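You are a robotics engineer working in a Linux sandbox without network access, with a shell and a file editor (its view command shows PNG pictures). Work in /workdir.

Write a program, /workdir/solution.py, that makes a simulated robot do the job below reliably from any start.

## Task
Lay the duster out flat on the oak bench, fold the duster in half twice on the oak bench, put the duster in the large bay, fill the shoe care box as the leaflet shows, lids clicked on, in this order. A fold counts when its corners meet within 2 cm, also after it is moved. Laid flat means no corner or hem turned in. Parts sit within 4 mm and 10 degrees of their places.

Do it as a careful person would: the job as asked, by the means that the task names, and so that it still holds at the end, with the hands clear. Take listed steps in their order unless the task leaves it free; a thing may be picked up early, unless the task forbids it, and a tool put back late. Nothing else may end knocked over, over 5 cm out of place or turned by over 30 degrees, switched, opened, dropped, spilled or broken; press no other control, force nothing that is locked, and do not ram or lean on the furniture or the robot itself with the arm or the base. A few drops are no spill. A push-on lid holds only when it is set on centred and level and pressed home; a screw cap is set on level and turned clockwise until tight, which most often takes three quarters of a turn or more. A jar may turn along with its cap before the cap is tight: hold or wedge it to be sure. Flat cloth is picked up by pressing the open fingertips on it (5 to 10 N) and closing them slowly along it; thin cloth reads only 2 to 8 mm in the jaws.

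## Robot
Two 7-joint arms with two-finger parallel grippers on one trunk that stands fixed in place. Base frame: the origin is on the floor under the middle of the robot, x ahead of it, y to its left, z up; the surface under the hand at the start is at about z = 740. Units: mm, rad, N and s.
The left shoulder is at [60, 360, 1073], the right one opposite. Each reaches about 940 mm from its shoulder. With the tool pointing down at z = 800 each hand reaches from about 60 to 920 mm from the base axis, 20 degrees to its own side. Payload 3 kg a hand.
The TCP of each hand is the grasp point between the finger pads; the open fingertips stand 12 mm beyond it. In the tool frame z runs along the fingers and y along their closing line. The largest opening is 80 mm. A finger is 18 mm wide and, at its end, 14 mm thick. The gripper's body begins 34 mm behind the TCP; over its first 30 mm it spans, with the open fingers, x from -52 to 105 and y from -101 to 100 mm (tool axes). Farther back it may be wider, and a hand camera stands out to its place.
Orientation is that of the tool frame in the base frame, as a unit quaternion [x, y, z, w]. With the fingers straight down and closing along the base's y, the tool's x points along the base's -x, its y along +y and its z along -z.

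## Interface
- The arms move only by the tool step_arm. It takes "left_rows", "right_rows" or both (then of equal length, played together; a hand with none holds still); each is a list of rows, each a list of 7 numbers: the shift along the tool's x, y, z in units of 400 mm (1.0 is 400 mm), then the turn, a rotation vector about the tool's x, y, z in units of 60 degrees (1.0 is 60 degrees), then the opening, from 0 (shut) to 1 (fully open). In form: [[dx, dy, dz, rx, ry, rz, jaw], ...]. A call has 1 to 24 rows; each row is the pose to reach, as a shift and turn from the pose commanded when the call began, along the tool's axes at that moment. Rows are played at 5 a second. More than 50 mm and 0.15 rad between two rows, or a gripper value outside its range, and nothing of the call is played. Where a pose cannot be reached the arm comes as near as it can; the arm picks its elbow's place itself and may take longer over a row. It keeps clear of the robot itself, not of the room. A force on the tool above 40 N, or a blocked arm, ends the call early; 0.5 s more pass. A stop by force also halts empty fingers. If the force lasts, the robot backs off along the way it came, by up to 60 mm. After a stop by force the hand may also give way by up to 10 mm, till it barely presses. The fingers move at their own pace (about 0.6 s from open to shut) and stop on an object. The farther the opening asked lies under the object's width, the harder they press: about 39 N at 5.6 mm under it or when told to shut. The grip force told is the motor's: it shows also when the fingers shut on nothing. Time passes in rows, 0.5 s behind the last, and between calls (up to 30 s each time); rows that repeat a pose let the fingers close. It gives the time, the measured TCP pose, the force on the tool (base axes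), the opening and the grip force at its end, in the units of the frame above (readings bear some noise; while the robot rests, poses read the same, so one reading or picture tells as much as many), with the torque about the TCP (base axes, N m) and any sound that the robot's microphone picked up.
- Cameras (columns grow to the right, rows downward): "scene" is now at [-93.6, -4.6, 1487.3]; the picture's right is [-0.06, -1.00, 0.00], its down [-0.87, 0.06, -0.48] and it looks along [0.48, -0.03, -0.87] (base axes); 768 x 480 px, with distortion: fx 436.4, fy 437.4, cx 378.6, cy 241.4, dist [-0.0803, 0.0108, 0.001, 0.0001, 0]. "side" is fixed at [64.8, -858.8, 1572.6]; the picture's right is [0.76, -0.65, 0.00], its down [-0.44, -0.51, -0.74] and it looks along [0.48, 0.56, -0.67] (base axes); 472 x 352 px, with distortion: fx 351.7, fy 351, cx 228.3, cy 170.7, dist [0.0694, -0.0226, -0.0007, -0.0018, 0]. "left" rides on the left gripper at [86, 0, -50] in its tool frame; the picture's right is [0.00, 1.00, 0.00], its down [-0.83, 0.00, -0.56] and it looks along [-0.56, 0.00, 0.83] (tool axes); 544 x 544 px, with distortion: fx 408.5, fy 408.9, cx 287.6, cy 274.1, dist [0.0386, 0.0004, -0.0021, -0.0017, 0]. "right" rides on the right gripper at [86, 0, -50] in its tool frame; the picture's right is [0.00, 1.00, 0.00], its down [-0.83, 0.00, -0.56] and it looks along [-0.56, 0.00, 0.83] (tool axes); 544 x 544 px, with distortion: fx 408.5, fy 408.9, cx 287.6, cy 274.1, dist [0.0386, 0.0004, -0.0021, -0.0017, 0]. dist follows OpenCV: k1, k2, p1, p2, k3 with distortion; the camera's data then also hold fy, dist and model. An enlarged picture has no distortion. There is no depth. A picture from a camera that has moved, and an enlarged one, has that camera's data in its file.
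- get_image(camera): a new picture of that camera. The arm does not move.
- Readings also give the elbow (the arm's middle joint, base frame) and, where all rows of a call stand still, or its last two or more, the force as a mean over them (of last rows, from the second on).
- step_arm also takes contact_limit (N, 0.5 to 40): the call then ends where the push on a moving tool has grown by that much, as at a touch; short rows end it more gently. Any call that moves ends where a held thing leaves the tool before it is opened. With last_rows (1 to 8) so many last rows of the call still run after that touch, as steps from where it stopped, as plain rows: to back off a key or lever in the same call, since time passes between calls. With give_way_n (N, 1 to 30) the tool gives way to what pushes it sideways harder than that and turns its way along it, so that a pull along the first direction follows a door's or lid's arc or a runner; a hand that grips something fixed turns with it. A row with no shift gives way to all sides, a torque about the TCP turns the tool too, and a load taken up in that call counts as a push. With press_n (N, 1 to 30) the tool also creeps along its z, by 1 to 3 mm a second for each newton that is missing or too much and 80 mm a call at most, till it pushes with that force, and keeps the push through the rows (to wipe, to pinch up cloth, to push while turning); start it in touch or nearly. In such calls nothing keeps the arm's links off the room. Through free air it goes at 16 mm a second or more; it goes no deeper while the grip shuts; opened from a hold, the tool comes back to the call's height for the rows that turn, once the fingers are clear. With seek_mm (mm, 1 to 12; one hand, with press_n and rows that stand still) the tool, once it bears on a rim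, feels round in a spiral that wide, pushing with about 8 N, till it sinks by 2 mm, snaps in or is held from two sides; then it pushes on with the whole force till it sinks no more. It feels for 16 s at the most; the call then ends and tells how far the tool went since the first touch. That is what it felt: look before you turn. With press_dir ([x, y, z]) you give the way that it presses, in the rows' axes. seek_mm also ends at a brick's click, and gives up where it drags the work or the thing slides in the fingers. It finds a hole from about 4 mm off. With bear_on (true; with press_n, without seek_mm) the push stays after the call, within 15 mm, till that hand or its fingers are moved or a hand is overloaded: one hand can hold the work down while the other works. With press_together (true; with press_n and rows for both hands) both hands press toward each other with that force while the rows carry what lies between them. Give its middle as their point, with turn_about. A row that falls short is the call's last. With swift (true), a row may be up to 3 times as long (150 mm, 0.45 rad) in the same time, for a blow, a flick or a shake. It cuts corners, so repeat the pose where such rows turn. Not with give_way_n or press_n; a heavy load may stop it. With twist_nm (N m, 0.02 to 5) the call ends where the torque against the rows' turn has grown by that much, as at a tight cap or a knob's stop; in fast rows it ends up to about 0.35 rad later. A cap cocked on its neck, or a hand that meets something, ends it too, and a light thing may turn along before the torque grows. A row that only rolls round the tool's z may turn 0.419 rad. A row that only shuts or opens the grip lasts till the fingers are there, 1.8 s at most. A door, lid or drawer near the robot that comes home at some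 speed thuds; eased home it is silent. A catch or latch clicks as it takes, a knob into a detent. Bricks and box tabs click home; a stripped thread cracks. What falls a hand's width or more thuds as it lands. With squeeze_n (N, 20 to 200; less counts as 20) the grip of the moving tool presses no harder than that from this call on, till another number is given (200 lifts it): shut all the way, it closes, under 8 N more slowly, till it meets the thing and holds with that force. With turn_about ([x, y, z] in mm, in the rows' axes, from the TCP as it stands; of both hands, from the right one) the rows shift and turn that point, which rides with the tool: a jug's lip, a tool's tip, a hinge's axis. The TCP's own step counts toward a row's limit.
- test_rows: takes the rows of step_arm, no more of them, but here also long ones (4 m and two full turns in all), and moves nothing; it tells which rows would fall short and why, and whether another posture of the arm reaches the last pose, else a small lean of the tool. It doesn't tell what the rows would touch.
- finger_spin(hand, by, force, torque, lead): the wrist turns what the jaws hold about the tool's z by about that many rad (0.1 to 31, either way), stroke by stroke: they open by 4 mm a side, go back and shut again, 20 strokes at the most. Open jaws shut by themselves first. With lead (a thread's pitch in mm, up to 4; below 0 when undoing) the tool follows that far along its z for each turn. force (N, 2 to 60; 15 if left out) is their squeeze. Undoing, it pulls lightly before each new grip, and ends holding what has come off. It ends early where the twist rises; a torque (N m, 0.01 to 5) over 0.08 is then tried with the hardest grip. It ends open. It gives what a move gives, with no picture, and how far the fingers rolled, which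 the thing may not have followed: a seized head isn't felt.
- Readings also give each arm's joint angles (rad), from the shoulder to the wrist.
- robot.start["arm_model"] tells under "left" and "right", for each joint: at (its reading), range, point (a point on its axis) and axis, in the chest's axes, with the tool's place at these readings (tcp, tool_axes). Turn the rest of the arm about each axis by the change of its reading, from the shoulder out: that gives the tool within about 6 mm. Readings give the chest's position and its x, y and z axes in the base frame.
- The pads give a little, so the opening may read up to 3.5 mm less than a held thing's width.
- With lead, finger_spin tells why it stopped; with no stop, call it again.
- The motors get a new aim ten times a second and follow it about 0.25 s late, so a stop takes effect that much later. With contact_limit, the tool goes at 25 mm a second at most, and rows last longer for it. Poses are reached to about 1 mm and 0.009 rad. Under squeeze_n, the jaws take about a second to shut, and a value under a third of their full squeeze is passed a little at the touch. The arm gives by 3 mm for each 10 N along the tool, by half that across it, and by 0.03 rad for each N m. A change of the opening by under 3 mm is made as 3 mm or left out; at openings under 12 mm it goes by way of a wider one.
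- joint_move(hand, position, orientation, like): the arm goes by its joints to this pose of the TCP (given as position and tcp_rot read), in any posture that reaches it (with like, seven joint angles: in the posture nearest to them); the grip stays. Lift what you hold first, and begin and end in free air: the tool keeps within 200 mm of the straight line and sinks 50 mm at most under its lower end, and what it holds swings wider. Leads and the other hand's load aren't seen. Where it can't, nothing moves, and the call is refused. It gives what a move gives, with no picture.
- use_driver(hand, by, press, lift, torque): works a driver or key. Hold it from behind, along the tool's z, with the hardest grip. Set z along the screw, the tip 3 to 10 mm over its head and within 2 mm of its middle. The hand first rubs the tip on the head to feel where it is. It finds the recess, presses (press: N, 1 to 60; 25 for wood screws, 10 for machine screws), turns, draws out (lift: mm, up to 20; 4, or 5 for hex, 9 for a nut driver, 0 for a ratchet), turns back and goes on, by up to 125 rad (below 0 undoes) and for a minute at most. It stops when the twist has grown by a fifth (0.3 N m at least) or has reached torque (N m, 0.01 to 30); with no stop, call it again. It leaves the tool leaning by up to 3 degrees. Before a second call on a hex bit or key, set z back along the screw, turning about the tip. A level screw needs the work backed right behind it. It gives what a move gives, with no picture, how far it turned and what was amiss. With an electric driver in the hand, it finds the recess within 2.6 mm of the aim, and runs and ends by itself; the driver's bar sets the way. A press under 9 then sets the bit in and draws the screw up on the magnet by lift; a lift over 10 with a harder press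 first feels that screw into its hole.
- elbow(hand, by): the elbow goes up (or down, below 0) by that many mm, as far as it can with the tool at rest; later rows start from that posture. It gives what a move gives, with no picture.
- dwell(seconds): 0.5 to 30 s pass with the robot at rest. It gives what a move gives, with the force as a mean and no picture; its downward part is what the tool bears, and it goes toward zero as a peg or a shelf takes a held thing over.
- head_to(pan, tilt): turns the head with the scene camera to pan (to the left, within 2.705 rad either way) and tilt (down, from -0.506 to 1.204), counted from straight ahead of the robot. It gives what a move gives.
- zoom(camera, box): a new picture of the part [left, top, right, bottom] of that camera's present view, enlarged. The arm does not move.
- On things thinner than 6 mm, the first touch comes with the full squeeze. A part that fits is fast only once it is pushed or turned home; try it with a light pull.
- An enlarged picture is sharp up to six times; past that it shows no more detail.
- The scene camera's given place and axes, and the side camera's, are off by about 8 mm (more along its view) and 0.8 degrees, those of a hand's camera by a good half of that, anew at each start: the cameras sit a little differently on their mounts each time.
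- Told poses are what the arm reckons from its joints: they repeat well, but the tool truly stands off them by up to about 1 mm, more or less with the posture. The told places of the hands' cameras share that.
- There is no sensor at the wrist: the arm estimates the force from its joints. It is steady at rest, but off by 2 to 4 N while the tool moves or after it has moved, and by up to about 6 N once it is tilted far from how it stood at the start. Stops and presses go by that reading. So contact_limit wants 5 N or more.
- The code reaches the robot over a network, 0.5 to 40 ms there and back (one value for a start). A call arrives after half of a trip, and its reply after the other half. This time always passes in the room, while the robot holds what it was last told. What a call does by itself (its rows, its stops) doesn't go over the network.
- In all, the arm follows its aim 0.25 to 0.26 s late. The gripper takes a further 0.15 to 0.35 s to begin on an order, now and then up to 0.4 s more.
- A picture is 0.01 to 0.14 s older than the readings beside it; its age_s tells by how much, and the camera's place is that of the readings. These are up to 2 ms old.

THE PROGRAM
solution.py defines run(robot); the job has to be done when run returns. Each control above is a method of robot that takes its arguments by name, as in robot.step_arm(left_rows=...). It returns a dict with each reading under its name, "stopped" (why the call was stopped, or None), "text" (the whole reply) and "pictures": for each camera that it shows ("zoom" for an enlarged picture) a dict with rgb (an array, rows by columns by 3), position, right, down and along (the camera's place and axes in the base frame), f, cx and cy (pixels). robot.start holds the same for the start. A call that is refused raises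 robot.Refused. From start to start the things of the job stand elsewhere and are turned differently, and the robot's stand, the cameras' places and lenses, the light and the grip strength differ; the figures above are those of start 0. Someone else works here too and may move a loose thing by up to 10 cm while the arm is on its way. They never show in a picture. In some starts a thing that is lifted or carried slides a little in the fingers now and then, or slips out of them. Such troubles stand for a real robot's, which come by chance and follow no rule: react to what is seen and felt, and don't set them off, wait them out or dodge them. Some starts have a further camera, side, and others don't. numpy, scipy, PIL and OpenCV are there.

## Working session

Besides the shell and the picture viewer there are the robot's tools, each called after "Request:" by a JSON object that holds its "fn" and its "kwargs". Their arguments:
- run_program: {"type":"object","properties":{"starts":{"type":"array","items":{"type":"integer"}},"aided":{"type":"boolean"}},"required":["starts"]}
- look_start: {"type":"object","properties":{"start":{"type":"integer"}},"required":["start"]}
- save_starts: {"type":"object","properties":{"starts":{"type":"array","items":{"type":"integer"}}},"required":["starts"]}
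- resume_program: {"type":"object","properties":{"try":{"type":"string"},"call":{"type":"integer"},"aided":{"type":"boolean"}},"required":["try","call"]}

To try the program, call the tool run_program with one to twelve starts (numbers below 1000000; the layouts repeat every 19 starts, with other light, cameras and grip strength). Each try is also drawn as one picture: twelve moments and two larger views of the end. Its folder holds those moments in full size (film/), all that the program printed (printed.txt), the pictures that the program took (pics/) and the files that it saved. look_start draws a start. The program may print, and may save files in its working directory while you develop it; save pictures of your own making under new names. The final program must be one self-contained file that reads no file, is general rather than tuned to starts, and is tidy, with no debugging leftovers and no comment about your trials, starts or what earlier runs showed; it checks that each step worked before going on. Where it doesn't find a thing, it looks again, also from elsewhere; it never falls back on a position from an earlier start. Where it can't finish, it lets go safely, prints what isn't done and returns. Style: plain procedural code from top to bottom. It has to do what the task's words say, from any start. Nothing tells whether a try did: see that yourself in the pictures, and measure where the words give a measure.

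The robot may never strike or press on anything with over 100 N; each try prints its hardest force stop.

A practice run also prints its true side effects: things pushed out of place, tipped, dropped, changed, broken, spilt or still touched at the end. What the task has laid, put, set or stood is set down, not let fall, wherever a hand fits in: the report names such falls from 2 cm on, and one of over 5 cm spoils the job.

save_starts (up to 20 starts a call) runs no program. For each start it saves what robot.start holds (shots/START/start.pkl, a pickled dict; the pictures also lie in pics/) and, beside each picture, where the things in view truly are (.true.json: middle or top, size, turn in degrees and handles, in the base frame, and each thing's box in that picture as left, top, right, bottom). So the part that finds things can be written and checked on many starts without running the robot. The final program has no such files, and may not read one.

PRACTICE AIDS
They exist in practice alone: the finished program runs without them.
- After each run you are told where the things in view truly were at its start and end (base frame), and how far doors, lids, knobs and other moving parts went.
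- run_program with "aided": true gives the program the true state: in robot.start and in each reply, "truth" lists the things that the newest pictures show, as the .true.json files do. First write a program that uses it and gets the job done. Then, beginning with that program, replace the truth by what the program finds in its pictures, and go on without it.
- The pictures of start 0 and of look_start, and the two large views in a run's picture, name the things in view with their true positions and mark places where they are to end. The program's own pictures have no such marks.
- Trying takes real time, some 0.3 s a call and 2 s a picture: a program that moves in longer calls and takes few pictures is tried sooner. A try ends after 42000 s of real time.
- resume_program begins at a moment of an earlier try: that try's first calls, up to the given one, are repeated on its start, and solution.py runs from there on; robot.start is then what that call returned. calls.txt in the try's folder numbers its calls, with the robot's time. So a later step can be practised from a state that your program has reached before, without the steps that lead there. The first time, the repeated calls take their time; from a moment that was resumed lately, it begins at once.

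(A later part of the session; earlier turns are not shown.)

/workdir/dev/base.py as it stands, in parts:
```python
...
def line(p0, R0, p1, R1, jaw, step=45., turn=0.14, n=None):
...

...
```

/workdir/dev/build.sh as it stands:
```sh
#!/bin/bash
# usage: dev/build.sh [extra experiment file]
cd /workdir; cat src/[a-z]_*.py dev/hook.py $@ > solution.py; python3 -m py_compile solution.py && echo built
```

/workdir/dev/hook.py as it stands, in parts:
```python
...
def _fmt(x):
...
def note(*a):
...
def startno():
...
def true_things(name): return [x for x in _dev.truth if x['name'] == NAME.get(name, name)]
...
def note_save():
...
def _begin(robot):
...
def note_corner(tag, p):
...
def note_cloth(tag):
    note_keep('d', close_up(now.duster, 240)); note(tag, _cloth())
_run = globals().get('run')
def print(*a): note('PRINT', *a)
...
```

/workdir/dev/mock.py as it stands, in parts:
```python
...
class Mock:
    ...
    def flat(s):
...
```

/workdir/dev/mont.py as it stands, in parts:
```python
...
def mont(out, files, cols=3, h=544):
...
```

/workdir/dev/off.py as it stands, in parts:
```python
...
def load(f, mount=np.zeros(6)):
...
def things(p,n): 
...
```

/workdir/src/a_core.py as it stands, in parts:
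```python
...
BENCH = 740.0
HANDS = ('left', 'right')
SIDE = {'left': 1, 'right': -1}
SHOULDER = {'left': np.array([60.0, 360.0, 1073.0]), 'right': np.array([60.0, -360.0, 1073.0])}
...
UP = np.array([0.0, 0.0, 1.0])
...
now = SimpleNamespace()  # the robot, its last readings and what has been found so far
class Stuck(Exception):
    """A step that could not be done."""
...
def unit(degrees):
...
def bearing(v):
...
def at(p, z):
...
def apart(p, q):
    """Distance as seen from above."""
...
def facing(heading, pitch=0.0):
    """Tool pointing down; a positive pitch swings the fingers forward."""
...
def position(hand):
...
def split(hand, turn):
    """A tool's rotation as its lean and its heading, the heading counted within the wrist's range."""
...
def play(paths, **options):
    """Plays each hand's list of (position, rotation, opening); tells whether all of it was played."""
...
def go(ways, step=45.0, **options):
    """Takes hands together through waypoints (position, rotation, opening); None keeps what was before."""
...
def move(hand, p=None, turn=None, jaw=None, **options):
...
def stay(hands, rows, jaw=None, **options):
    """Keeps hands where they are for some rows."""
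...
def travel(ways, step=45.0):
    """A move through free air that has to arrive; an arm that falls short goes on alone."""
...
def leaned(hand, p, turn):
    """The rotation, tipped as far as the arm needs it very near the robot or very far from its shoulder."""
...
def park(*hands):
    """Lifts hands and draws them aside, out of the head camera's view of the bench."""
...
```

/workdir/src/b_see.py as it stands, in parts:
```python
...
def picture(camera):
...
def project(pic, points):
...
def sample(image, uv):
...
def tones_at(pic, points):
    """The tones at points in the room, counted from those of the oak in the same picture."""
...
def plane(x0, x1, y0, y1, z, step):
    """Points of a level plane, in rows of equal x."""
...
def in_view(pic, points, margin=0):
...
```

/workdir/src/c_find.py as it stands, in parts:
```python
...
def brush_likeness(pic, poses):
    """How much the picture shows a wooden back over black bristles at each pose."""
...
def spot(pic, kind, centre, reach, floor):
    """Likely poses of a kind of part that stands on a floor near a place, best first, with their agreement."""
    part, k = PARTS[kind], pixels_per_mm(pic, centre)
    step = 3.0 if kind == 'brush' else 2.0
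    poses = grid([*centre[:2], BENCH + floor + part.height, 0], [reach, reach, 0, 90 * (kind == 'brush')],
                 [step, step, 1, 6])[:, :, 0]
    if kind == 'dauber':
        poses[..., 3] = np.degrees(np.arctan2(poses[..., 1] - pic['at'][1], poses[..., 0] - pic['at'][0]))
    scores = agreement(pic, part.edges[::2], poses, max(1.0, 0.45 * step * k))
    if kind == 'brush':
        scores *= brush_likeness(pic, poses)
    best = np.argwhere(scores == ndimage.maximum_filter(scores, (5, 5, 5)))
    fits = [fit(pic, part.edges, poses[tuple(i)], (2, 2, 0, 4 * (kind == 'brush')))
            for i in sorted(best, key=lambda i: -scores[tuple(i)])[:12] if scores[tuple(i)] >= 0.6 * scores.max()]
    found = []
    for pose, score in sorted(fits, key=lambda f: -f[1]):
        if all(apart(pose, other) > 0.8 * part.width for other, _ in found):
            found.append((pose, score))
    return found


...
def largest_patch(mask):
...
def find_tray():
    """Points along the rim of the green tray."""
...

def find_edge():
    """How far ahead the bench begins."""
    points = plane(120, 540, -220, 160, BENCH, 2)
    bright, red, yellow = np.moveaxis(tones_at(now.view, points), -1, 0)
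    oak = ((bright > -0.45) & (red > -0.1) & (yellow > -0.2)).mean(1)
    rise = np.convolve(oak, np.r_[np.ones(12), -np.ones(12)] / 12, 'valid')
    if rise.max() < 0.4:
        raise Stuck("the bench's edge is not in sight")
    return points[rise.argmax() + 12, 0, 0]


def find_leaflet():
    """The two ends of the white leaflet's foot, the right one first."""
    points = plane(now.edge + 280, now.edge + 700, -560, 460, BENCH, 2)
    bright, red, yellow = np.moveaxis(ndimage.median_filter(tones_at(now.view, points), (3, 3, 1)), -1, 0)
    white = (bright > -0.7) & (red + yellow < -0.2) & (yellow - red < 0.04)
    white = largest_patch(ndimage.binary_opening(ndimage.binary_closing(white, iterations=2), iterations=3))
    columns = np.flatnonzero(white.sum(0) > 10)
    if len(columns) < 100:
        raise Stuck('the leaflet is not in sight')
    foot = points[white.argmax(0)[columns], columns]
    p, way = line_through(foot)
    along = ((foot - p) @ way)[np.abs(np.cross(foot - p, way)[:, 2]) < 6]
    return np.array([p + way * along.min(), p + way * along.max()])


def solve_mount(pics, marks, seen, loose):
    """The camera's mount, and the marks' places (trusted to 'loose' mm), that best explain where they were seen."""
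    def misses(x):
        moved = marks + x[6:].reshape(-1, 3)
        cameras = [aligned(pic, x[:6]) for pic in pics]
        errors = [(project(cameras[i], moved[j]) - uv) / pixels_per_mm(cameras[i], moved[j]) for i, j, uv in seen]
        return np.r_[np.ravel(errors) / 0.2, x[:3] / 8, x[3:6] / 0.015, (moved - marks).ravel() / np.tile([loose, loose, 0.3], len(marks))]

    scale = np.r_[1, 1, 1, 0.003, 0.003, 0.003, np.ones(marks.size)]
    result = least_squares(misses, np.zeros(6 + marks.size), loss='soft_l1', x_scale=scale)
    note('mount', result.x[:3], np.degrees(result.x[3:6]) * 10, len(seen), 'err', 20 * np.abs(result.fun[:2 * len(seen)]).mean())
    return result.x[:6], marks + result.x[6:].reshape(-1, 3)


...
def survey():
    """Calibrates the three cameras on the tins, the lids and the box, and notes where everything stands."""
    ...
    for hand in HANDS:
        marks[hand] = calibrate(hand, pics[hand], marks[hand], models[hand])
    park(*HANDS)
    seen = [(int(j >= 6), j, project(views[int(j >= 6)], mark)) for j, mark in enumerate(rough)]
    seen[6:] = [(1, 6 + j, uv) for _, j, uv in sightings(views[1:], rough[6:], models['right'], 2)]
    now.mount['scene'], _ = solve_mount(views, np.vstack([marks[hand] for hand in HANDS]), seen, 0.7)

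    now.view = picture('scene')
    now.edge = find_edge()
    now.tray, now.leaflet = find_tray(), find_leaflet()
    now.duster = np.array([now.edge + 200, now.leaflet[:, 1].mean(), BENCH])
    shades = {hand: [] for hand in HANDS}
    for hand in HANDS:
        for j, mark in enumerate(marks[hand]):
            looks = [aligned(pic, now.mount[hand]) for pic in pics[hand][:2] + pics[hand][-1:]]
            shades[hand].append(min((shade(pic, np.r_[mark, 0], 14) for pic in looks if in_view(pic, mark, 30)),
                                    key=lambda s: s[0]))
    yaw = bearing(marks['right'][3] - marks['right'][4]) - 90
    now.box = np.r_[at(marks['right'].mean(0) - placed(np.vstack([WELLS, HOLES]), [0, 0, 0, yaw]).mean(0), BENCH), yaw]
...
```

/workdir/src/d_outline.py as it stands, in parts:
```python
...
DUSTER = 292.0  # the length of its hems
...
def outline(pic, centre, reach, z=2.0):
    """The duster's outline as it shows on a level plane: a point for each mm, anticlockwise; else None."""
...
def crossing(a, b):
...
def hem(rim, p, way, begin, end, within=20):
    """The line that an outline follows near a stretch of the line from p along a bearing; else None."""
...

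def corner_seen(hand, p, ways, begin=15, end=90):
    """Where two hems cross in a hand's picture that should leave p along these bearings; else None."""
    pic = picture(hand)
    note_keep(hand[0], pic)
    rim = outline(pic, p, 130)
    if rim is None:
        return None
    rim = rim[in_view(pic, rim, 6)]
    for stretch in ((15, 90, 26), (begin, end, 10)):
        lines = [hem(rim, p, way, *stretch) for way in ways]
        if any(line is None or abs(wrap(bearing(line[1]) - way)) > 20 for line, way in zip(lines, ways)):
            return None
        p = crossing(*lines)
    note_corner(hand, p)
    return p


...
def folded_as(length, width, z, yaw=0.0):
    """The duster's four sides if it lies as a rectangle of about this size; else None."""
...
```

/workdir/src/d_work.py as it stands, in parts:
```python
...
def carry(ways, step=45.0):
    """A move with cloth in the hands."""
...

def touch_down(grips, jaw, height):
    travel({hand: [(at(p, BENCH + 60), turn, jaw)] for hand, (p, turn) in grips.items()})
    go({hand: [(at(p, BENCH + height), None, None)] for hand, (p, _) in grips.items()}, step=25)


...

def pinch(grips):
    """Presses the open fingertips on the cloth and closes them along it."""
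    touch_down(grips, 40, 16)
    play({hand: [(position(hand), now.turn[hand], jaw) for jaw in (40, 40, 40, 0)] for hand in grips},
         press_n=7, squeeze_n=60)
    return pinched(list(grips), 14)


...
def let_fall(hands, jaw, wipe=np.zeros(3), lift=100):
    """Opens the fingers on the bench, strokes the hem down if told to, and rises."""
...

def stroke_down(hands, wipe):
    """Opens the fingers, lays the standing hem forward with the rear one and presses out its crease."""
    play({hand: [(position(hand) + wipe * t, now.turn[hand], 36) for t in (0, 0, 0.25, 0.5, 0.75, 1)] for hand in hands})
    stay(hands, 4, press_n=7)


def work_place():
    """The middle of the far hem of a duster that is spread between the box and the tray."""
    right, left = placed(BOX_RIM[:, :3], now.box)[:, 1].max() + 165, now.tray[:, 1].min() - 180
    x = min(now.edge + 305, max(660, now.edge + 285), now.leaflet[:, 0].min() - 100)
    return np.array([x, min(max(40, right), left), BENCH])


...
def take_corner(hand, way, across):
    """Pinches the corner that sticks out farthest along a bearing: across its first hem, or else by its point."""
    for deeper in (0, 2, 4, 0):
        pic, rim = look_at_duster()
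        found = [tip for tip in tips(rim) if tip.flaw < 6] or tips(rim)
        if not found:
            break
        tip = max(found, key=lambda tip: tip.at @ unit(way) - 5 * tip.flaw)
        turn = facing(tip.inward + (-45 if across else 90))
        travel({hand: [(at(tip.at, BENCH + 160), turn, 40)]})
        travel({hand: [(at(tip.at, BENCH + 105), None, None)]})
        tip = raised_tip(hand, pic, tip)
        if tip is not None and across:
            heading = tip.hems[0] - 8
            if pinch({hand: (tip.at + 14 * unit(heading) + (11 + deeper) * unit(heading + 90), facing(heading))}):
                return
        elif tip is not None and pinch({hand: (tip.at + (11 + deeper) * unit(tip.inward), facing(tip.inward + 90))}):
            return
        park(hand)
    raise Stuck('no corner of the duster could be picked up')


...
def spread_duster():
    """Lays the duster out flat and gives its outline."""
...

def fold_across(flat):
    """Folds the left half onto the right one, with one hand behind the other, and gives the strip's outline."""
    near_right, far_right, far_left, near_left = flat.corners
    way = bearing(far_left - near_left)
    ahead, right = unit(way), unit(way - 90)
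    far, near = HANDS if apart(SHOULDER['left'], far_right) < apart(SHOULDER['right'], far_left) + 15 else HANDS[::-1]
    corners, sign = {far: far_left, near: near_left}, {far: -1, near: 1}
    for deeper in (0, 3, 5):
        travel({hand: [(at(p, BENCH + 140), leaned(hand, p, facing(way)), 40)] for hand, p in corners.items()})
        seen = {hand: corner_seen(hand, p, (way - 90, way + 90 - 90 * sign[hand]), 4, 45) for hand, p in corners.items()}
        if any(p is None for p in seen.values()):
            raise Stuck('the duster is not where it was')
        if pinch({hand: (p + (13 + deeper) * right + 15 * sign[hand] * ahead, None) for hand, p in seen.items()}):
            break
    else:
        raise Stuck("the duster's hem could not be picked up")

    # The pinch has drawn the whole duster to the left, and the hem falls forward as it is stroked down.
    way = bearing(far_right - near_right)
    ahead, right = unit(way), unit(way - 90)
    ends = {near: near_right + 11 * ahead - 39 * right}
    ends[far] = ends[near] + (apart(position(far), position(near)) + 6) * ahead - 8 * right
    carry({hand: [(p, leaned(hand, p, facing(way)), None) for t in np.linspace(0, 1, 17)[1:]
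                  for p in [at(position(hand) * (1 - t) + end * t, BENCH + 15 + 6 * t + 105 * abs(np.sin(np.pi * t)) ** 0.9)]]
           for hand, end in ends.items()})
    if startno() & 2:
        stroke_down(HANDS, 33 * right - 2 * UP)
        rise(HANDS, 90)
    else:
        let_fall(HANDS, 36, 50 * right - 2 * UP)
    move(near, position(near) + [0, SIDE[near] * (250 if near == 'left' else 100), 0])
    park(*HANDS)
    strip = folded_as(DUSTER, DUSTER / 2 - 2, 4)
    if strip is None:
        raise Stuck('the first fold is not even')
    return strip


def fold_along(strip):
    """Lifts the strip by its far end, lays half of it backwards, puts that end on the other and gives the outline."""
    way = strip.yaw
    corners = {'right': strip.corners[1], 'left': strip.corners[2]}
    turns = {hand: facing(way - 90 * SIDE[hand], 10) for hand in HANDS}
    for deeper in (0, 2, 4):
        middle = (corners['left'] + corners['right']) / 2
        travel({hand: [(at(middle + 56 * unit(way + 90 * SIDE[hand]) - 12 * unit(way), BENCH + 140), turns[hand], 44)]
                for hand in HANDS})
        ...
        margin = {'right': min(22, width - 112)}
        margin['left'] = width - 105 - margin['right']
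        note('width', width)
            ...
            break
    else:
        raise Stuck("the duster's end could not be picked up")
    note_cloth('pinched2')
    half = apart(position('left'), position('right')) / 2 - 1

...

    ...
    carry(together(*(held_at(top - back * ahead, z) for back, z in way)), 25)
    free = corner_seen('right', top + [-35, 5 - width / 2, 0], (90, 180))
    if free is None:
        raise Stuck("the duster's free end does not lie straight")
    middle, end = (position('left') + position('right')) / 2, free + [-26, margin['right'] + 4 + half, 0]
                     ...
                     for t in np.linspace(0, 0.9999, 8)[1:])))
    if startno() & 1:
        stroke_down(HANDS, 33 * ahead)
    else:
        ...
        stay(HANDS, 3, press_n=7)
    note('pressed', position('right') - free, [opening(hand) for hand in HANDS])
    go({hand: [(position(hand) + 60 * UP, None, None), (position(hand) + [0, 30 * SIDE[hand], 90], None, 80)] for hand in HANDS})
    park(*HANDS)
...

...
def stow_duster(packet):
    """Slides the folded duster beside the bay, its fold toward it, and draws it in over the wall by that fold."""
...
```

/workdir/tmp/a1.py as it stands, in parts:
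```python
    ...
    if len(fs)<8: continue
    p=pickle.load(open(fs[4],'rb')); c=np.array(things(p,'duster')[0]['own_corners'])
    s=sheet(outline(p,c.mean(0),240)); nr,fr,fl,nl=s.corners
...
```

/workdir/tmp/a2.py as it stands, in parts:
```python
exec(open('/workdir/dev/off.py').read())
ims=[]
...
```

View /workdir/tmp/m.png

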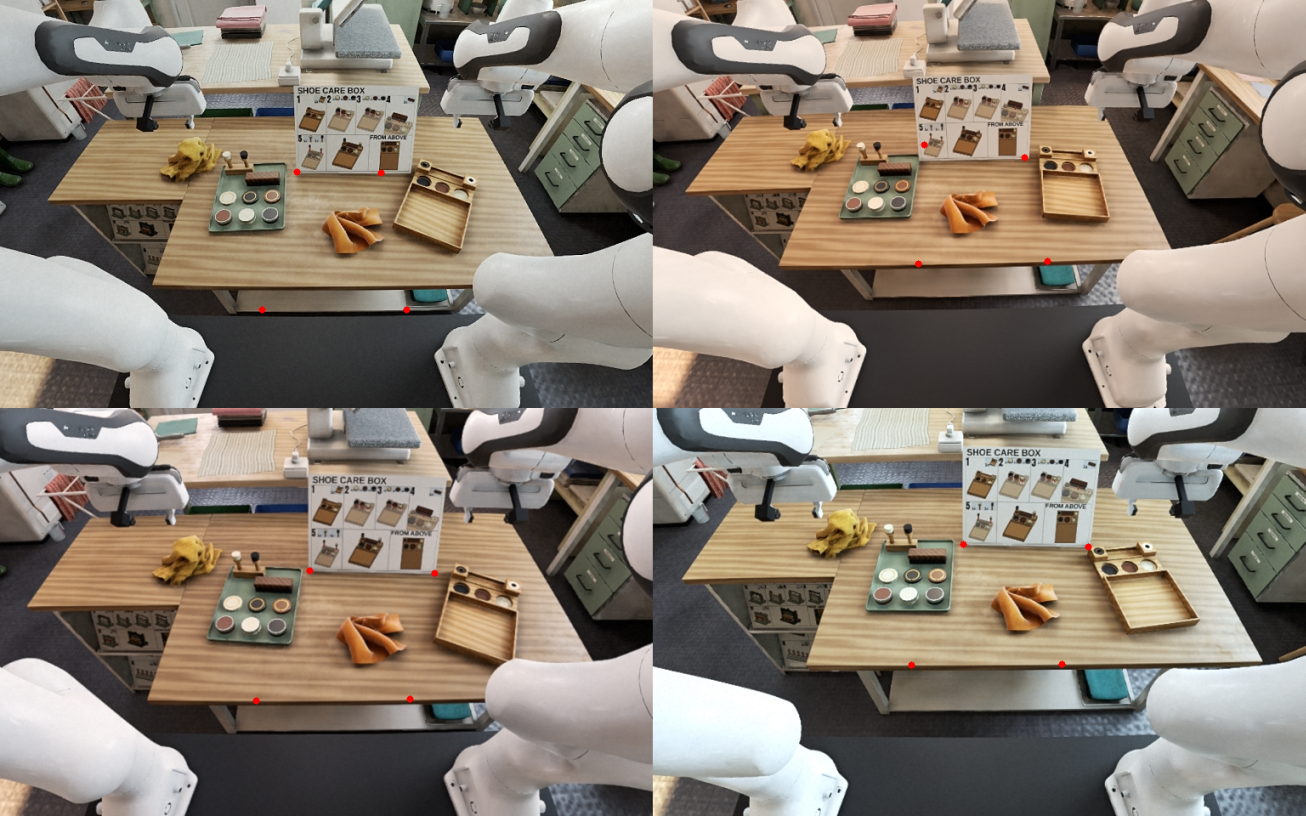

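```bash
cd /workdir && python3 - <<'EOF'
import re
s=open('src/c_find.py').read()
a=s.index('def find_edge():'); b=s.index('def solve_mount(')
s=s[:a]+'''def find_edge():
    """How far ahead the bench begins: where the oak ends on the way from the tray to the robot."""
    points = plane(120, now.tray[:, 0].mean(), -220, 160, BENCH, 2)
    bright, red, yellow = np.moveaxis(tones_at(now.view, points), -1, 0)
    oak = ((bright > -0.45) & (red > -0.1) & (yellow > -0.2)).mean(1)
    rise = np.convolve(oak, np.r_[np.ones(5), -np.ones(5)] / 5, 'valid')
    edges = np.flatnonzero((rise > 0.5) & (rise == ndimage.maximum_filter1d(rise, 11)))
    if not len(edges):
        raise Stuck("the bench's edge is not in sight")
    return points[edges[-1] + 5, 0, 0]


def find_leaflet():
    """The front of the white leaflet's foot, half way along it."""
    points = plane(now.edge + 280, now.edge + 700, -560, 460, BENCH, 2)
    bright, red, yellow = np.moveaxis(ndimage.median_filter(tones_at(now.view, points), (3, 3, 1)), -1, 0)
    white = (bright > -0.7) & (red + yellow < -0.2) & (yellow - red < 0.04)
    white = largest_patch(ndimage.binary_opening(ndimage.binary_closing(white, iterations=2), iterations=3))
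    columns = np.flatnonzero(white.sum(0) > 10)
    if len(columns) < 100:
        raise Stuck('the leaflet is not in sight')
    foot = points[white.argmax(0)[columns], columns]
    return np.array([np.percentile(foot[:, 0], 10) - 2, foot[:, 1].mean(), BENCH])


'''+s[b:]
s=s.replace('''    now.edge = find_edge()
    now.tray, now.leaflet = find_tray(), find_leaflet()
    now.duster = np.array([now.edge + 200, now.leaflet[:, 1].mean(), BENCH])''','''    now.tray = find_tray()
    now.edge = find_edge()
    now.leaflet = find_leaflet()
    now.duster = np.array([now.edge + 200, now.leaflet[1], BENCH])''')
s=s.replace('''        scores *= brush_likeness(pic, poses)
''','''        likely = scores >= np.partition(scores.ravel(), -20000)[-20000]
        scores[likely] *= brush_likeness(pic, poses[likely])
        scores[~likely] = 0
''')
open('src/c_find.py','w').write(s)
s=open('src/d_work.py').read()
s=s.replace('now.leaflet[:, 0].min()','now.leaflet[0]')
open('src/d_work.py','w').write(s)
EOF
cat > tmp/a3.py <<'EOF'
exec(open('/workdir/dev/off.py').read())
import resource
BX={0:(645,-62),1:(745,-162),2:(745,38),3:(745,-62),4:(695,-12),5:(695,38),6:(645,-12),7:(645,-62),8:(645,-62),14:(645,-62),16:(645,-62),9:(695,38),10:(695,38),18:(695,38),11:(645,-112),12:(645,-162),13:(695,-62),15:(795,-12),17:(695,-12)}
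for d in sorted(glob.glob('runs/04[56]_start*')):
    k=int(d.split('start')[1]); fs=sorted(glob.glob(d+'/state_*.pkl'))
    if not fs: continue
    s=pickle.load(open(fs[0],'rb')); vars(now).update(s); now.tray=find_tray(); now.edge=find_edge(); L=find_leaflet()
    Bx,By=BX[k%19]; print(k, now.edge-(Bx-395), L-[Bx+34,By,740], end=' | ')
    f=sorted(glob.glob(d+'/pics/026_zoom.png')+glob.glob(d+'/pics/027_zoom.png'))[0]; pic=load(f, s['mount']['scene']); t=time.time()
    r=spot(pic,'brush',now.tray.mean(0),190,5); print([(p.round(), round(sc,2)) for p,sc in r[:2]], s['parts']['brush','brown'].round(), round(time.time()-t,1))
print(resource.getrusage(resource.RUSAGE_SELF).ru_maxrss/1000)
EOF
python3 tmp/a3.py
cat > tmp/a4.py <<'EOF'
exec(open('/workdir/dev/off.py').read())
ims=[]
for k in (97,103,98,99,101,102,106,107,129):
    fs=sorted(glob.glob(f'runs/046_start{k}/my_*.pkl')); p=pickle.load(open(fs[11],'rb')); c=np.array(things(p,'duster')[0]['own_corners'])
    pts=plane(c[2][0]-130,c[2][0]+60,c[2][1]-50,c[2][1]+140,742,0.6)
    im=sample(p['rgb'],project(p,pts))[:,:,::-1].copy(); rim=outline(p,c[2],130)
    U=lambda q:(int((q[1]-pts[0,0,1])/0.6),int((q[0]-pts[0,0,0])/0.6))
    for q in rim[::3]: cv2.circle(im,U(q),1,(0,255,0),-1)
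    for i in (1,2): cv2.circle(im,U(c[i]),3,(255,0,0) if i==1 else (0,0,255),-1)
    im=im[::-1,::-1].copy(); cv2.putText(im,str(k),(3,14),0,0.5,(255,255,0),1); ims.append(im)
mont('tmp/m.png',ims,5,270)
EOF
python3 tmp/a4.py
```

```text
0 -2.0 [  1. -12.   0.] | Traceback (most recent call last):
  File "/workdir/tmp/a3.py", line 9, in <module>
    f=sorted(glob.glob(d+'/pics/026_zoom.png')+glob.glob(d+'/pics/027_zoom.png'))[0]; pic=load(f, s['mount']['scene']); t=time.time()
      ~~~~~~~~~~~~~~~~~~~~~~~~~~~~~~~~~~~~~~~~~~~~~~~~~~~~~~~~~~~~~~~~~~~~~~~~~~~^^^
IndexError: list index out of range
```

View /workdir/tmp/m.png

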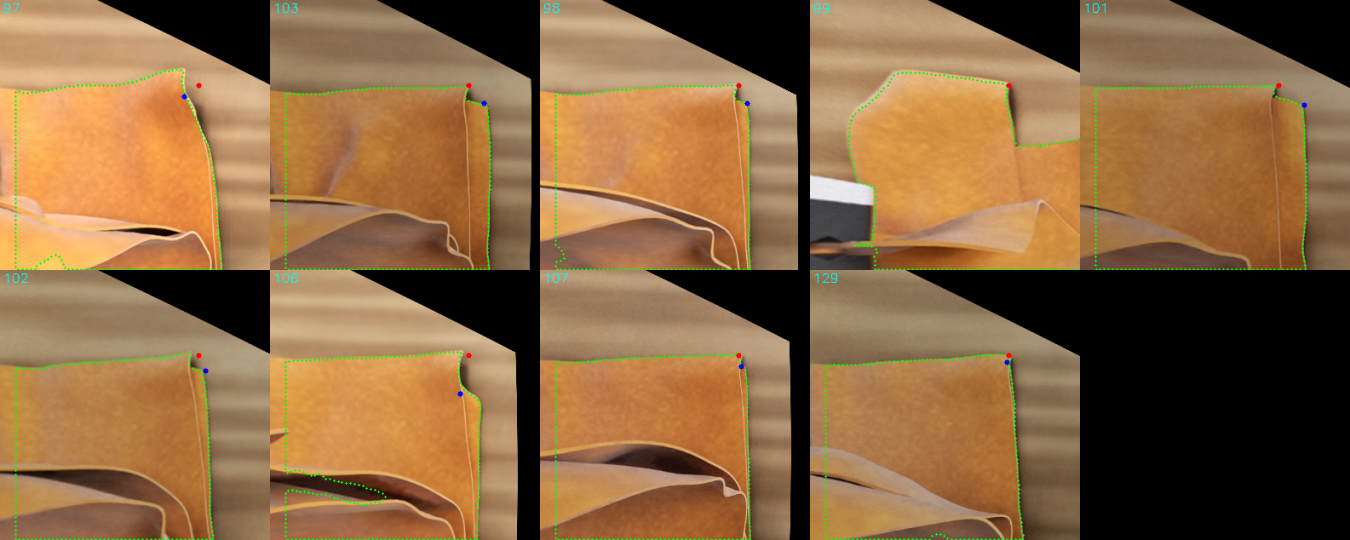

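```bash
cd /workdir && ls runs/046_start99/pics | tail -32 | head -8; python3 - <<'EOF'
s=open('src/d_outline.py').read()
s=s.replace('''    rim = rim[in_view(pic, rim, 6)]
    for stretch in ((15, 90, 26), (begin, end, 10)):
''','''    rim = rim[in_view(pic, rim, 6)]
    close = rim[np.linalg.norm((rim - p)[:, :2], axis=1) < 60]
    if not len(close):
        return None
    p = close[(close @ (unit(ways[0]) + unit(ways[1]))).argmin()]
    for stretch in ((10, 70, 22), (begin, end, 10)):
''')
s=s.replace("def corner_seen(hand, p, ways, begin=15, end=90):","def corner_seen(hand, p, ways, begin=15, end=80):")
open('src/d_outline.py','w').write(s)

s=open('src/d_work.py').read()
s=s.replace('''def touch_down(grips, jaw, height):
    travel({hand: [(at(p, BENCH + 60), turn, jaw)] for hand, (p, turn) in grips.items()})''','''def touch_down(grips, jaw, height):
    travel({hand: [(at(p, BENCH + 60), leaned(hand, p, turn), jaw)] for hand, (p, turn) in grips.items()})''')
s=s.replace('''def pinch(grips):
    """Presses the open fingertips on the cloth and closes them along it."""
    touch_down(grips, 40, 16)
    play({hand: [(position(hand), now.turn[hand], jaw) for jaw in (40, 40, 40, 0)] for hand in grips},''','''def pinch(grips, wide=40):
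    """Presses the open fingertips on the cloth and closes them along it."""
    touch_down(grips, wide, 16)
    play({hand: [(position(hand), now.turn[hand], jaw) for jaw in (wide, wide, wide, 0)] for hand in grips},''')
s=s.replace('''        turn = facing(tip.inward + (-45 if across else 90))
''','''        turn = leaned(hand, tip.at, facing(tip.inward + (-45 if across else 90)))
''')
a=s.index('def fold_across(flat):'); b=s.index('def fold_along(strip):')
s=s[:a]+'''def fold_across(flat):
    """Folds the left half onto the right one, with one hand behind the other, and gives the strip's outline."""
    near_right, far_right, far_left, near_left = flat.corners
    way = bearing(far_left - near_left)
    ahead, right = unit(way), unit(way - 90)
    far, near = HANDS if apart(SHOULDER['left'], far_right) < apart(SHOULDER['right'], far_left) + 15 else HANDS[::-1]
    corners, sign = {far: far_left, near: near_left}, {far: -1, near: 1}
    inset, wide = (({far: 18, near: 12}, 40), ({far: 18, near: 15}, 46), ({far: 21, near: 18}, 50))[variant() % 3]
    for deeper in (0, 2, 4):
        travel({hand: [(at(p, BENCH + 140), leaned(hand, p, facing(way)), wide)] for hand, p in corners.items()})
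        seen = {hand: corner_seen(hand, p, (way - 90, way + 90 - 90 * sign[hand])) for hand, p in corners.items()}
        if any(p is None for p in seen.values()):
            raise Stuck('the duster is not where it was')
        if pinch({hand: (p + (inset[hand] + deeper) * right + 15 * sign[hand] * ahead, facing(way))
                  for hand, p in seen.items()}, wide + 2 * deeper):
            break
    else:
        raise Stuck("the duster's hem could not be picked up")

    def arc(ends, share):
        return {hand: [(p, leaned(hand, p, facing(way)), None) for t in share
                       for p in [at(start[hand] * (1 - t) + end * t, BENCH + 15 + 6 * t + 105 * abs(np.sin(np.pi * t)) ** 0.9)]]
                for hand, end in ends.items()}

    # The pinch has drawn the whole duster to the left, so its other corners are looked at again on the way.
    start, way = {hand: position(hand) for hand in HANDS}, bearing(far_right - near_right)
    ahead, right = unit(way), unit(way - 90)
    corners = {far: far_right - 17 * right, near: near_right - 17 * right}
    ends = {hand: p - 22 * right + 14 * sign[hand] * ahead for hand, p in corners.items()}
    carry(arc(ends, np.arange(1, 11) / 16))
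    for hand, p in corners.items():
        seen = corner_seen(hand, p, (way + 90, way + 90 - 90 * sign[hand]), 3, 35)
        note('guess', hand, None if seen is None else p - seen)
        corners[hand] = p if seen is None else seen
    short = {far: 27 + inset[far] - 18 + (wide - 40) / 2, near: 25 + inset[near] - 12 + (wide - 40) / 2}
    ends[near] = corners[near] + 15 * ahead - short[near] * right
    ends[far] = ends[near] + (apart(*start.values()) + 6) * ahead + ((corners[far] - ends[near]) @ right - short[far]) * right
    carry(arc(ends, np.arange(11, 17) / 16))
    note('landed', [position(hand) for hand in (far, near)])
    stay(HANDS, 2, 36)
    for hand in (far, near): note_hand(hand, 'opened')
    wipe = (50 + inset[near] - 12 + (wide - 40) / 2) * right + (-2, 2)[variant() // 3 % 2] * UP
    go({hand: [(position(hand) + wipe * t, None, None) for t in (0.2, 0.4, 0.6, 0.8, 1)] for hand in HANDS})
    for hand in (far, near): note_hand(hand, 'wiped')
    rise(HANDS, 100)
    move(near, position(near) + [0, SIDE[near] * (250 if near == 'left' else 100), 0])
    park(*HANDS)
    strip = folded_as(DUSTER, DUSTER / 2 - 2, 4)
    if strip is None:
        raise Stuck('the first fold is not even')
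    return strip


'''+s[b:]
a=s.index('    if startno() & 1:'); b=s.index("    note('pressed'")
s=s[:a]+'''    note_hand('right', 'landed2')
    let_fall(HANDS, 36, lift=55)
    stay(HANDS, 1, 0)
    note_hand('right', 'released2')
    go({hand: [(at(position(hand) - 2 * ahead, BENCH + 52), None, None), (at(position(hand) + 7 * ahead, BENCH + 34), None, None)]
        for hand in HANDS}, step=20)
    go({hand: [(at(position(hand), BENCH + 20), None, None)] for hand in HANDS}, step=8)
    stay(HANDS, 3, press_n=7)
'''+s[b:]
a=s.index('def stroke_down('); b=s.index('def work_place(')
s=s[:a]+s[b:]
s=s.replace("    note_cloth('pinched2')\n","    note_hand('right', 'pinched2')\n")
s=s.replace("    free = corner_seen('right', top + [-35, 5 - width / 2, 0], (90, 180))\n","    free = corner_seen('right', top + [-35, 5 - width / 2, 0], (90, 180))\n    note('guess', free is not None and top + [-35, 5 - width / 2, 0] - free)\n")
open('src/d_work.py','w').write(s)

s=open('dev/hook.py').read()
s=s.replace("_run = globals()","""def note_hand(hand, tag):
    note_keep(hand[0], picture(hand)); d = true_things('duster')
    if d:
        c = np.array(d[0]['own_corners']); p = at(position(hand), BENCH)
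        note(tag, hand, ['c%d' % i + _fmt((c[i] - p).round().astype(int)) for i in range(4) if apart(c[i], p) < 85])
def variant(): return STARTS.index(startno()) if startno() in globals().get('STARTS', []) else 0
_run = globals()""")
open('dev/hook.py','w').write(s)
EOF
sed -i "s#glob.glob(d+'/pics/026_zoom.png')+glob.glob(d+'/pics/027_zoom.png'))\[0\]#glob.glob(d+'/pics/*_zoom.png'))[2]#" tmp/a3.py; python3 tmp/a3.py
cat > tmp/a5.py <<'EOF'
exec(open('/workdir/dev/off.py').read())
note_keep=note_corner=note
for k in (97,103,98,99,101,102,106,107,129):
    fs=sorted(glob.glob(f'runs/046_start{k}/my_*.pkl')); out=[]
    for i,ci,ways in ((5,0,(-90,180)),(6,1,(-90,0)),(11,2,(90,180))):
        p=pickle.load(open(fs[i],'rb')); c=np.array(things(p,'duster')[0]['own_corners']); picture=lambda h:p
        for off in ([0,0,0],[25,-25,0],[-25,25,0]):
            q=corner_seen('right',at(c[ci],742)+off,ways); out.append(None if q is None else (c[ci]-q)[:2].round().astype(int).tolist())
    print(k,out)
EOF
python3 tmp/a5.py
```

```text
025_right.json
025_right.png
028_scene.json
028_scene.png
029_zoom.json
029_zoom.png
030_zoom.json
030_zoom.png
0 -2.0 [  1. -12.   0.] | [(array([629., 269., 782.,  85.]), 0.56)] [629. 269. 782.  85.] 3.1
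9 -2.0 [15. 15.  0.] | [(array([697., 362., 782.,  86.]), 0.6)] [697. 362. 782.  86.] 3.6
101 -2.0 [-1. -2.  0.] | [(array([629., 301., 782.,  90.]), 0.57)] [629. 301. 782.  90.] 3.1
102 -2.0 [ 9. -7.  0.] | [(array([649., 261., 782.,  89.]), 0.52)] [649. 261. 782.  89.] 3.6
103 -2.0 [  3. -15.   0.] | [(array([628., 248., 782., -95.]), 0.56)] [628. 248. 782. -95.] 3.8
106 -2.0 [  3. -22.   0.] | [(array([633., 209., 782.,  92.]), 0.56)] [633. 209. 782.  92.] 3.6
107 -2.0 [ 11. -45.   0.] | [(array([619., 144., 782.,  85.]), 0.58)] [619. 144. 782.  85.] 3.8
129 -4.0 [15. -4.  0.] | [(array([769., 307., 782.,  81.]), 0.63)] [769. 307. 782.  81.] 3.9
96 -4.0 [  7. -39.   0.] | [(array([720., 147., 782.,  89.]), 0.63)] [720. 147. 782.  89.] 3.9
97 -4.0 [ 3. 10.  0.] | [(array([717., 327., 782.,  89.]), 0.57)] [717. 327. 782.  89.] 3.4
98 -2.0 [ 5. -9.  0.] | [(array([732., 248., 782.,  88.]), 0.56)] [732. 248. 782.  88.] 3.4
99 -4.0 [13.   -3.24  0.  ] | [(array([668., 278., 782.,  89.]), 0.58)] [668. 278. 782.  89.] 3.5
252.672
97 [[0, -7], [0, -7], [0, -7], [3, 1], [3, 1], [3, 1], None, None, None]
103 [[0, -3], [0, -3], [0, -3], [2, 0], [2, 0], [2, 0], [2, 13], [2, 13], [2, 13]]
98 [[-1, -3], [-1, -3], [-1, -3], [2, -1], [2, -1], [2, -1], [1, 7], [1, 7], [1, 7]]
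99 [[-1, -7], [-1, -7], [-1, -7], [2, 0], [2, 0], [2, 0], None, None, None]
101 [[2, -5], [2, -5], [2, -5], [2, -2], [2, -2], [2, -2], [1, 17], [1, 17], [1, 17]]
102 [[1, -3], [1, -3], [1, -3], [2, -2], [2, -2], [2, -2], [-1, 3], [-1, 3], [-1, 3]]
106 [[-3, -2], [-3, -2], [-3, -2], [5, 1], [5, 1], [5, 1], None, None, None]
107 [[-1, -3], [-1, -3], [-1, -3], [3, -1], [3, -1], [3, -1], [-1, 6], [-1, 6], [-1, 6]]
129 [[-1, -3], [-1, -3], [-1, -3], [2, 0], [2, 0], [2, 0], [-1, 1], [-1, 1], [-1, 1]]
```

```bash
cd /workdir && python3 - <<'EOF'
s=open('src/d_outline.py').read()
a=s.index("    for stretch in ((10, 70, 22), (begin, end, 10)):"); b=s.index("    note_corner(hand, p)")
s=s[:a]+'''    lines = [hem(rim, p, way, begin, end, 24) for way in ways]
    if any(line is None for line in lines):
        return None
    p = crossing(*((line[0], unit(way)) for line, way in zip(lines, ways)))
'''+s[b:]
s=s.replace("def corner_seen(hand, p, ways, begin=15, end=80):","def corner_seen(hand, p, ways, begin=10, end=70):")
open('src/d_outline.py','w').write(s)
EOF
sed -i 's/for off in (\[0,0,0\],\[25,-25,0\],\[-25,25,0\]):/for be in ((10,70),(3,35)):/; s/at(c\[ci\],742)+off,ways)/at(c[ci],742),ways,*be)/' tmp/a5.py; python3 tmp/a5.py
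cat > dev/y1.py <<'EOF'
STARTS = [114, 115, 116, 117, 118, 119, 120, 121, 123, 125, 126, 129]
def main(robot):
    try:
        _begin(robot); survey(); note('edge', now.edge, now.leaflet, work_place(), 'VARIANT', variant()); note_save()
        flat = spread_duster(); note_save()
        strip = fold_across(flat); note_save()
        packet = fold_along(strip); note_save()
        stow_duster(packet); note_save()
    except Stuck as e: note('STUCK', e)
EOF
cat dev/mock.py | head -60
```

```text
97 [[1, -6], [1, -6], [2, -1], [2, 0], [-3, -6], [-8, -8]]
103 [[4, -3], [1, -3], [4, -1], [3, 0], [2, 15], [2, 13]]
98 [[2, -4], [0, -4], [4, -3], [2, -1], [1, 7], [1, 2]]
99 [[2, -7], [1, -7], [3, 0], [2, 0], None, None]
101 [[2, -3], [2, -3], [3, -4], [2, -3], [1, 18], [9, 18]]
102 [[3, -5], [3, -3], [2, -4], [1, -3], [4, 5], [2, 3]]
106 [[0, -3], [-1, -2], [12, 4], [8, 3], [0, 5], [-2, -6]]
107 [[-1, -1], [-2, -2], [3, -4], [3, -3], [1, 6], [0, 6]]
129 [[5, -3], [3, -3], [4, 0], [1, 0], [2, 4], [1, 2]]
"""kinematic mock: catches python errors and row-limit violations only"""
import sys, os, pickle, json, runpy, numpy as np, copy
from scipy.spatial.transform import Rotation as Rot
class Refused(Exception): pass
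class Mock:
    Refused = Refused
    def __init__(s, k):
        s.start = pickle.load(open(f'/workdir/shots/{k}/start.pkl','rb'))
        s.truth = json.load(open(f'/workdir/shots/{k}/pics/000_scene.true.json'))['things']
        s.start['truth'] = s.truth
        s.st = {k:v for k,v in s.start.items() if k not in('pictures','arm_model')}
    def rep(s, pics={}):
        d = copy.deepcopy(s.st); d['pictures']=pics; d['text']=''
        for h in ('left','right'): d[h+'_mean force']=[0,0,0]
        return d
    def step_arm(s, left_rows=None, right_rows=None, **kw):
        if left_rows and right_rows: assert len(left_rows)==len(right_rows)
        for h,rows in (('left',left_rows),('right',right_rows)):
            if not rows: continue
            assert 1<=len(rows)<=24; json.dumps(rows); json.dumps(kw)
            a=np.array([[0]*7]+rows); k=3 if kw.get('swift') else 1
            assert (np.linalg.norm(np.diff(a[:,:3],axis=0),axis=1)*400<=50*k).all(), 'row too long'
            R=Rot.from_rotvec(a[:,3:6]*np.pi/3)
            assert ((R[:-1].inv()*R[1:]).magnitude()<=0.15*k).all(), 'turn too big'
            assert (a[:,6]>=0).all() and (a[:,6]<=1).all()
            R0=Rot.from_quat(s.st[h+'_tcp_rot'])
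            s.st[h+'_position']=list(np.array(s.st[h+'_position'])+R0.apply(a[-1,:3]*400))
            s.st[h+'_tcp_rot']=list((R0*R[-1]).as_quat()); s.st[h+'_opening']=max(2.5,a[-1,6]*80); s.st[h+'_gripper_force']=40*(a[-1,6]==0)
        s.st['time']+=len(left_rows or right_rows)*.2+.5
        return s.rep()
    def test_rows(s, **kw): return {'text':'every row is in reach','stopped':None}
    def flat(s):
        if s.st['time']>20:
            for t in s.truth:
                if t['name']=='duster': t['own_corners']=t['corners']=[[600,150,741],[310,150,741],[310,-140,741],[600,-140,741]]
    def get_image(s, camera): s.flat(); return {'stopped':None,'text':'','truth':s.truth,'pictures':{camera:s.start['pictures'][camera]}}
    def zoom(s, camera, box): json.dumps(box); s.flat(); return {'stopped':None,'text':'','truth':s.truth,'pictures':{'zoom':s.start['pictures'][camera]}}
    def head_to(s, pan, tilt): json.dumps([pan,tilt]); return s.rep()
    def dwell(s, seconds): return s.rep()
    def joint_move(s, **kw): json.dumps(kw); return s.rep()
    def elbow(s, hand, by): return s.rep()
os.makedirs('/tmp/mockrun',exist_ok=True); os.chdir('/tmp/mockrun')
for k in sys.argv[1:]:
    os.environ["MOCK"]=k; m=Mock(int(k)%19); runpy.run_path('/workdir/solution.py')['run'](m); print(k,'ok',round(m.st['time'],1))
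```

```bash
cd /workdir && cat > dev/replay.py <<'EOF'
"""kinematic mock that hands out the pictures of an earlier try: catches python errors and row-limit violations"""
import sys, os, pickle, json, runpy, glob, copy, numpy as np, cv2
from scipy.spatial.transform import Rotation as Rot
src = open('/workdir/dev/mock.py').read(); exec(src[:src.index("os.makedirs")])
class Replay(Mock):
    def __init__(s, d):
        Mock.__init__(s, int(d.split('start')[1]) % 19); s.i = 0
        s.files = [f for f in sorted(glob.glob(f'/workdir/runs/{d}/pics/*.png')) if not os.path.basename(f).startswith('000')]
        s.meta = [json.load(open(f[:-4] + '.json')) for f in s.files]
    def give(s, kind):
        ks = [k for k, f in enumerate(s.files) if f.endswith('_' + kind + '.png')]; later = [k for k in ks if k >= s.i]
        if kind in ('left', 'right'):
            p = np.array(s.st[kind + '_position']) + Rot.from_quat(s.st[kind + '_tcp_rot']).apply([86, 0, -50])
            dist = lambda k: np.linalg.norm(np.array(s.meta[k]['position']) - p)
            near = [k for k in later[:3] if dist(k) < 50]
            k = near[0] if near else min(ks, key=dist)
            if near: s.i = k
        else: k = later[0] if later else ks[-1]; s.i = k + 1
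        return {'stopped': None, 'text': '', 'truth': s.truth, 'pictures': {kind: dict(s.meta[k], rgb=cv2.imread(s.files[k])[:, :, ::-1].copy())}}
    def get_image(s, camera): return s.give(camera)
    def zoom(s, camera, box): json.dumps(box); return s.give('zoom')
os.makedirs('/tmp/mockrun', exist_ok=True); os.chdir('/tmp/mockrun')
for d in sys.argv[1:]:
    os.environ['MOCK'] = os.environ.get('AS', d.split('start')[1]); m = Replay(d); runpy.run_path('/workdir/solution.py')['run'](m); print(d, 'ok', round(m.st['time'], 1))
    print(''.join(l[:200].rstrip('\n') + '\n' for l in open('log.txt').readlines()[-int(os.environ.get('N', 12)):]))
EOF
dev/build.sh dev/y1.py && N=30 python3 dev/replay.py 046_start98
```

```text
built
046_start98 ok 127.5
60|62 pinched [[left,[661.5,122.4,756.0],2.5],[right,[402.3,128.5,756.0],2.5]]
63|65 guess left None
64|65 guess right None
65|66 landed [[659.7,-110.2,761.0],[394.5,-110.4,761.0]]
67|67 opened left [c0[-56,-17,17]]
68|67 opened right []
70|69 wiped left [c0[-55,33,17]]
71|69 wiped right []
75|74 sheet [[302,147,295,146],stray,14.6,yaw,-2.4,[522,-74,744]] OPEN 0.27 [[604,-127,757],[549,-74,741],[464,-21,741],[502,-136,746]]
77|77 corner right [672.3,-147.7,742.0] true-est []
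78|77 corner left [674.3,-12.9,742.0] true-est []
78|77 width 134.9
81|83 pinched [[right,[641.7,-124.4,758.0],2.5],[left,[642.4,-19.4,758.0],2.5]]
83|84 pinched2 right [c0[-38,-3,17]]
84|88 hang 2.5 2.5
86|93 corner right [638.0,-83.7,742.0] true-est []
86|93 guess [-0.03,15.2,-2.0]
88|95 landed2 right [c0[-8,-69,17],c1[-63,-16,1]]
91|97 released2 right [c0[-8,-69,17],c1[-63,-16,1]]
94|100 pressed [-19.0,26.0,18.0] [2.5,2.5]
97|104 sheet [[147,161,151,151],stray,10.8,yaw,-2.0,[565,-13,748]] OPEN 0.27 [[604,-127,757],[549,-74,741],[464,-21,741],[502,-136,746]]
98|104 tray 673.0 292.0 302.0 244.0 0.00
99|104 bench [673.0,292.0,752.0] [784.0,-71.0,740.0] [-0.31,-0.69,0.00,0.37] 0.74
99|104 slant 0 [629.0,-138.6,748.0]
105|115 sheet [[156,172,145,164],stray,10.6,yaw,74.6,[629,-137,748]] OPEN 0.27 [[604,-127,757],[549,-74,741],[464,-21,741],[502,-136,746]]
107|117 spine [-0.08,-0.30,0.00] -3.0
110|120 pinched [[right,[611.9,-202.6,760.0],2.5]]
115|128 sheet None OPEN 0.27 [[604,-127,757],[549,-74,741],[464,-21,741],[502,-136,746]]
115|128 in bay None
115|128 END real 13.6
```

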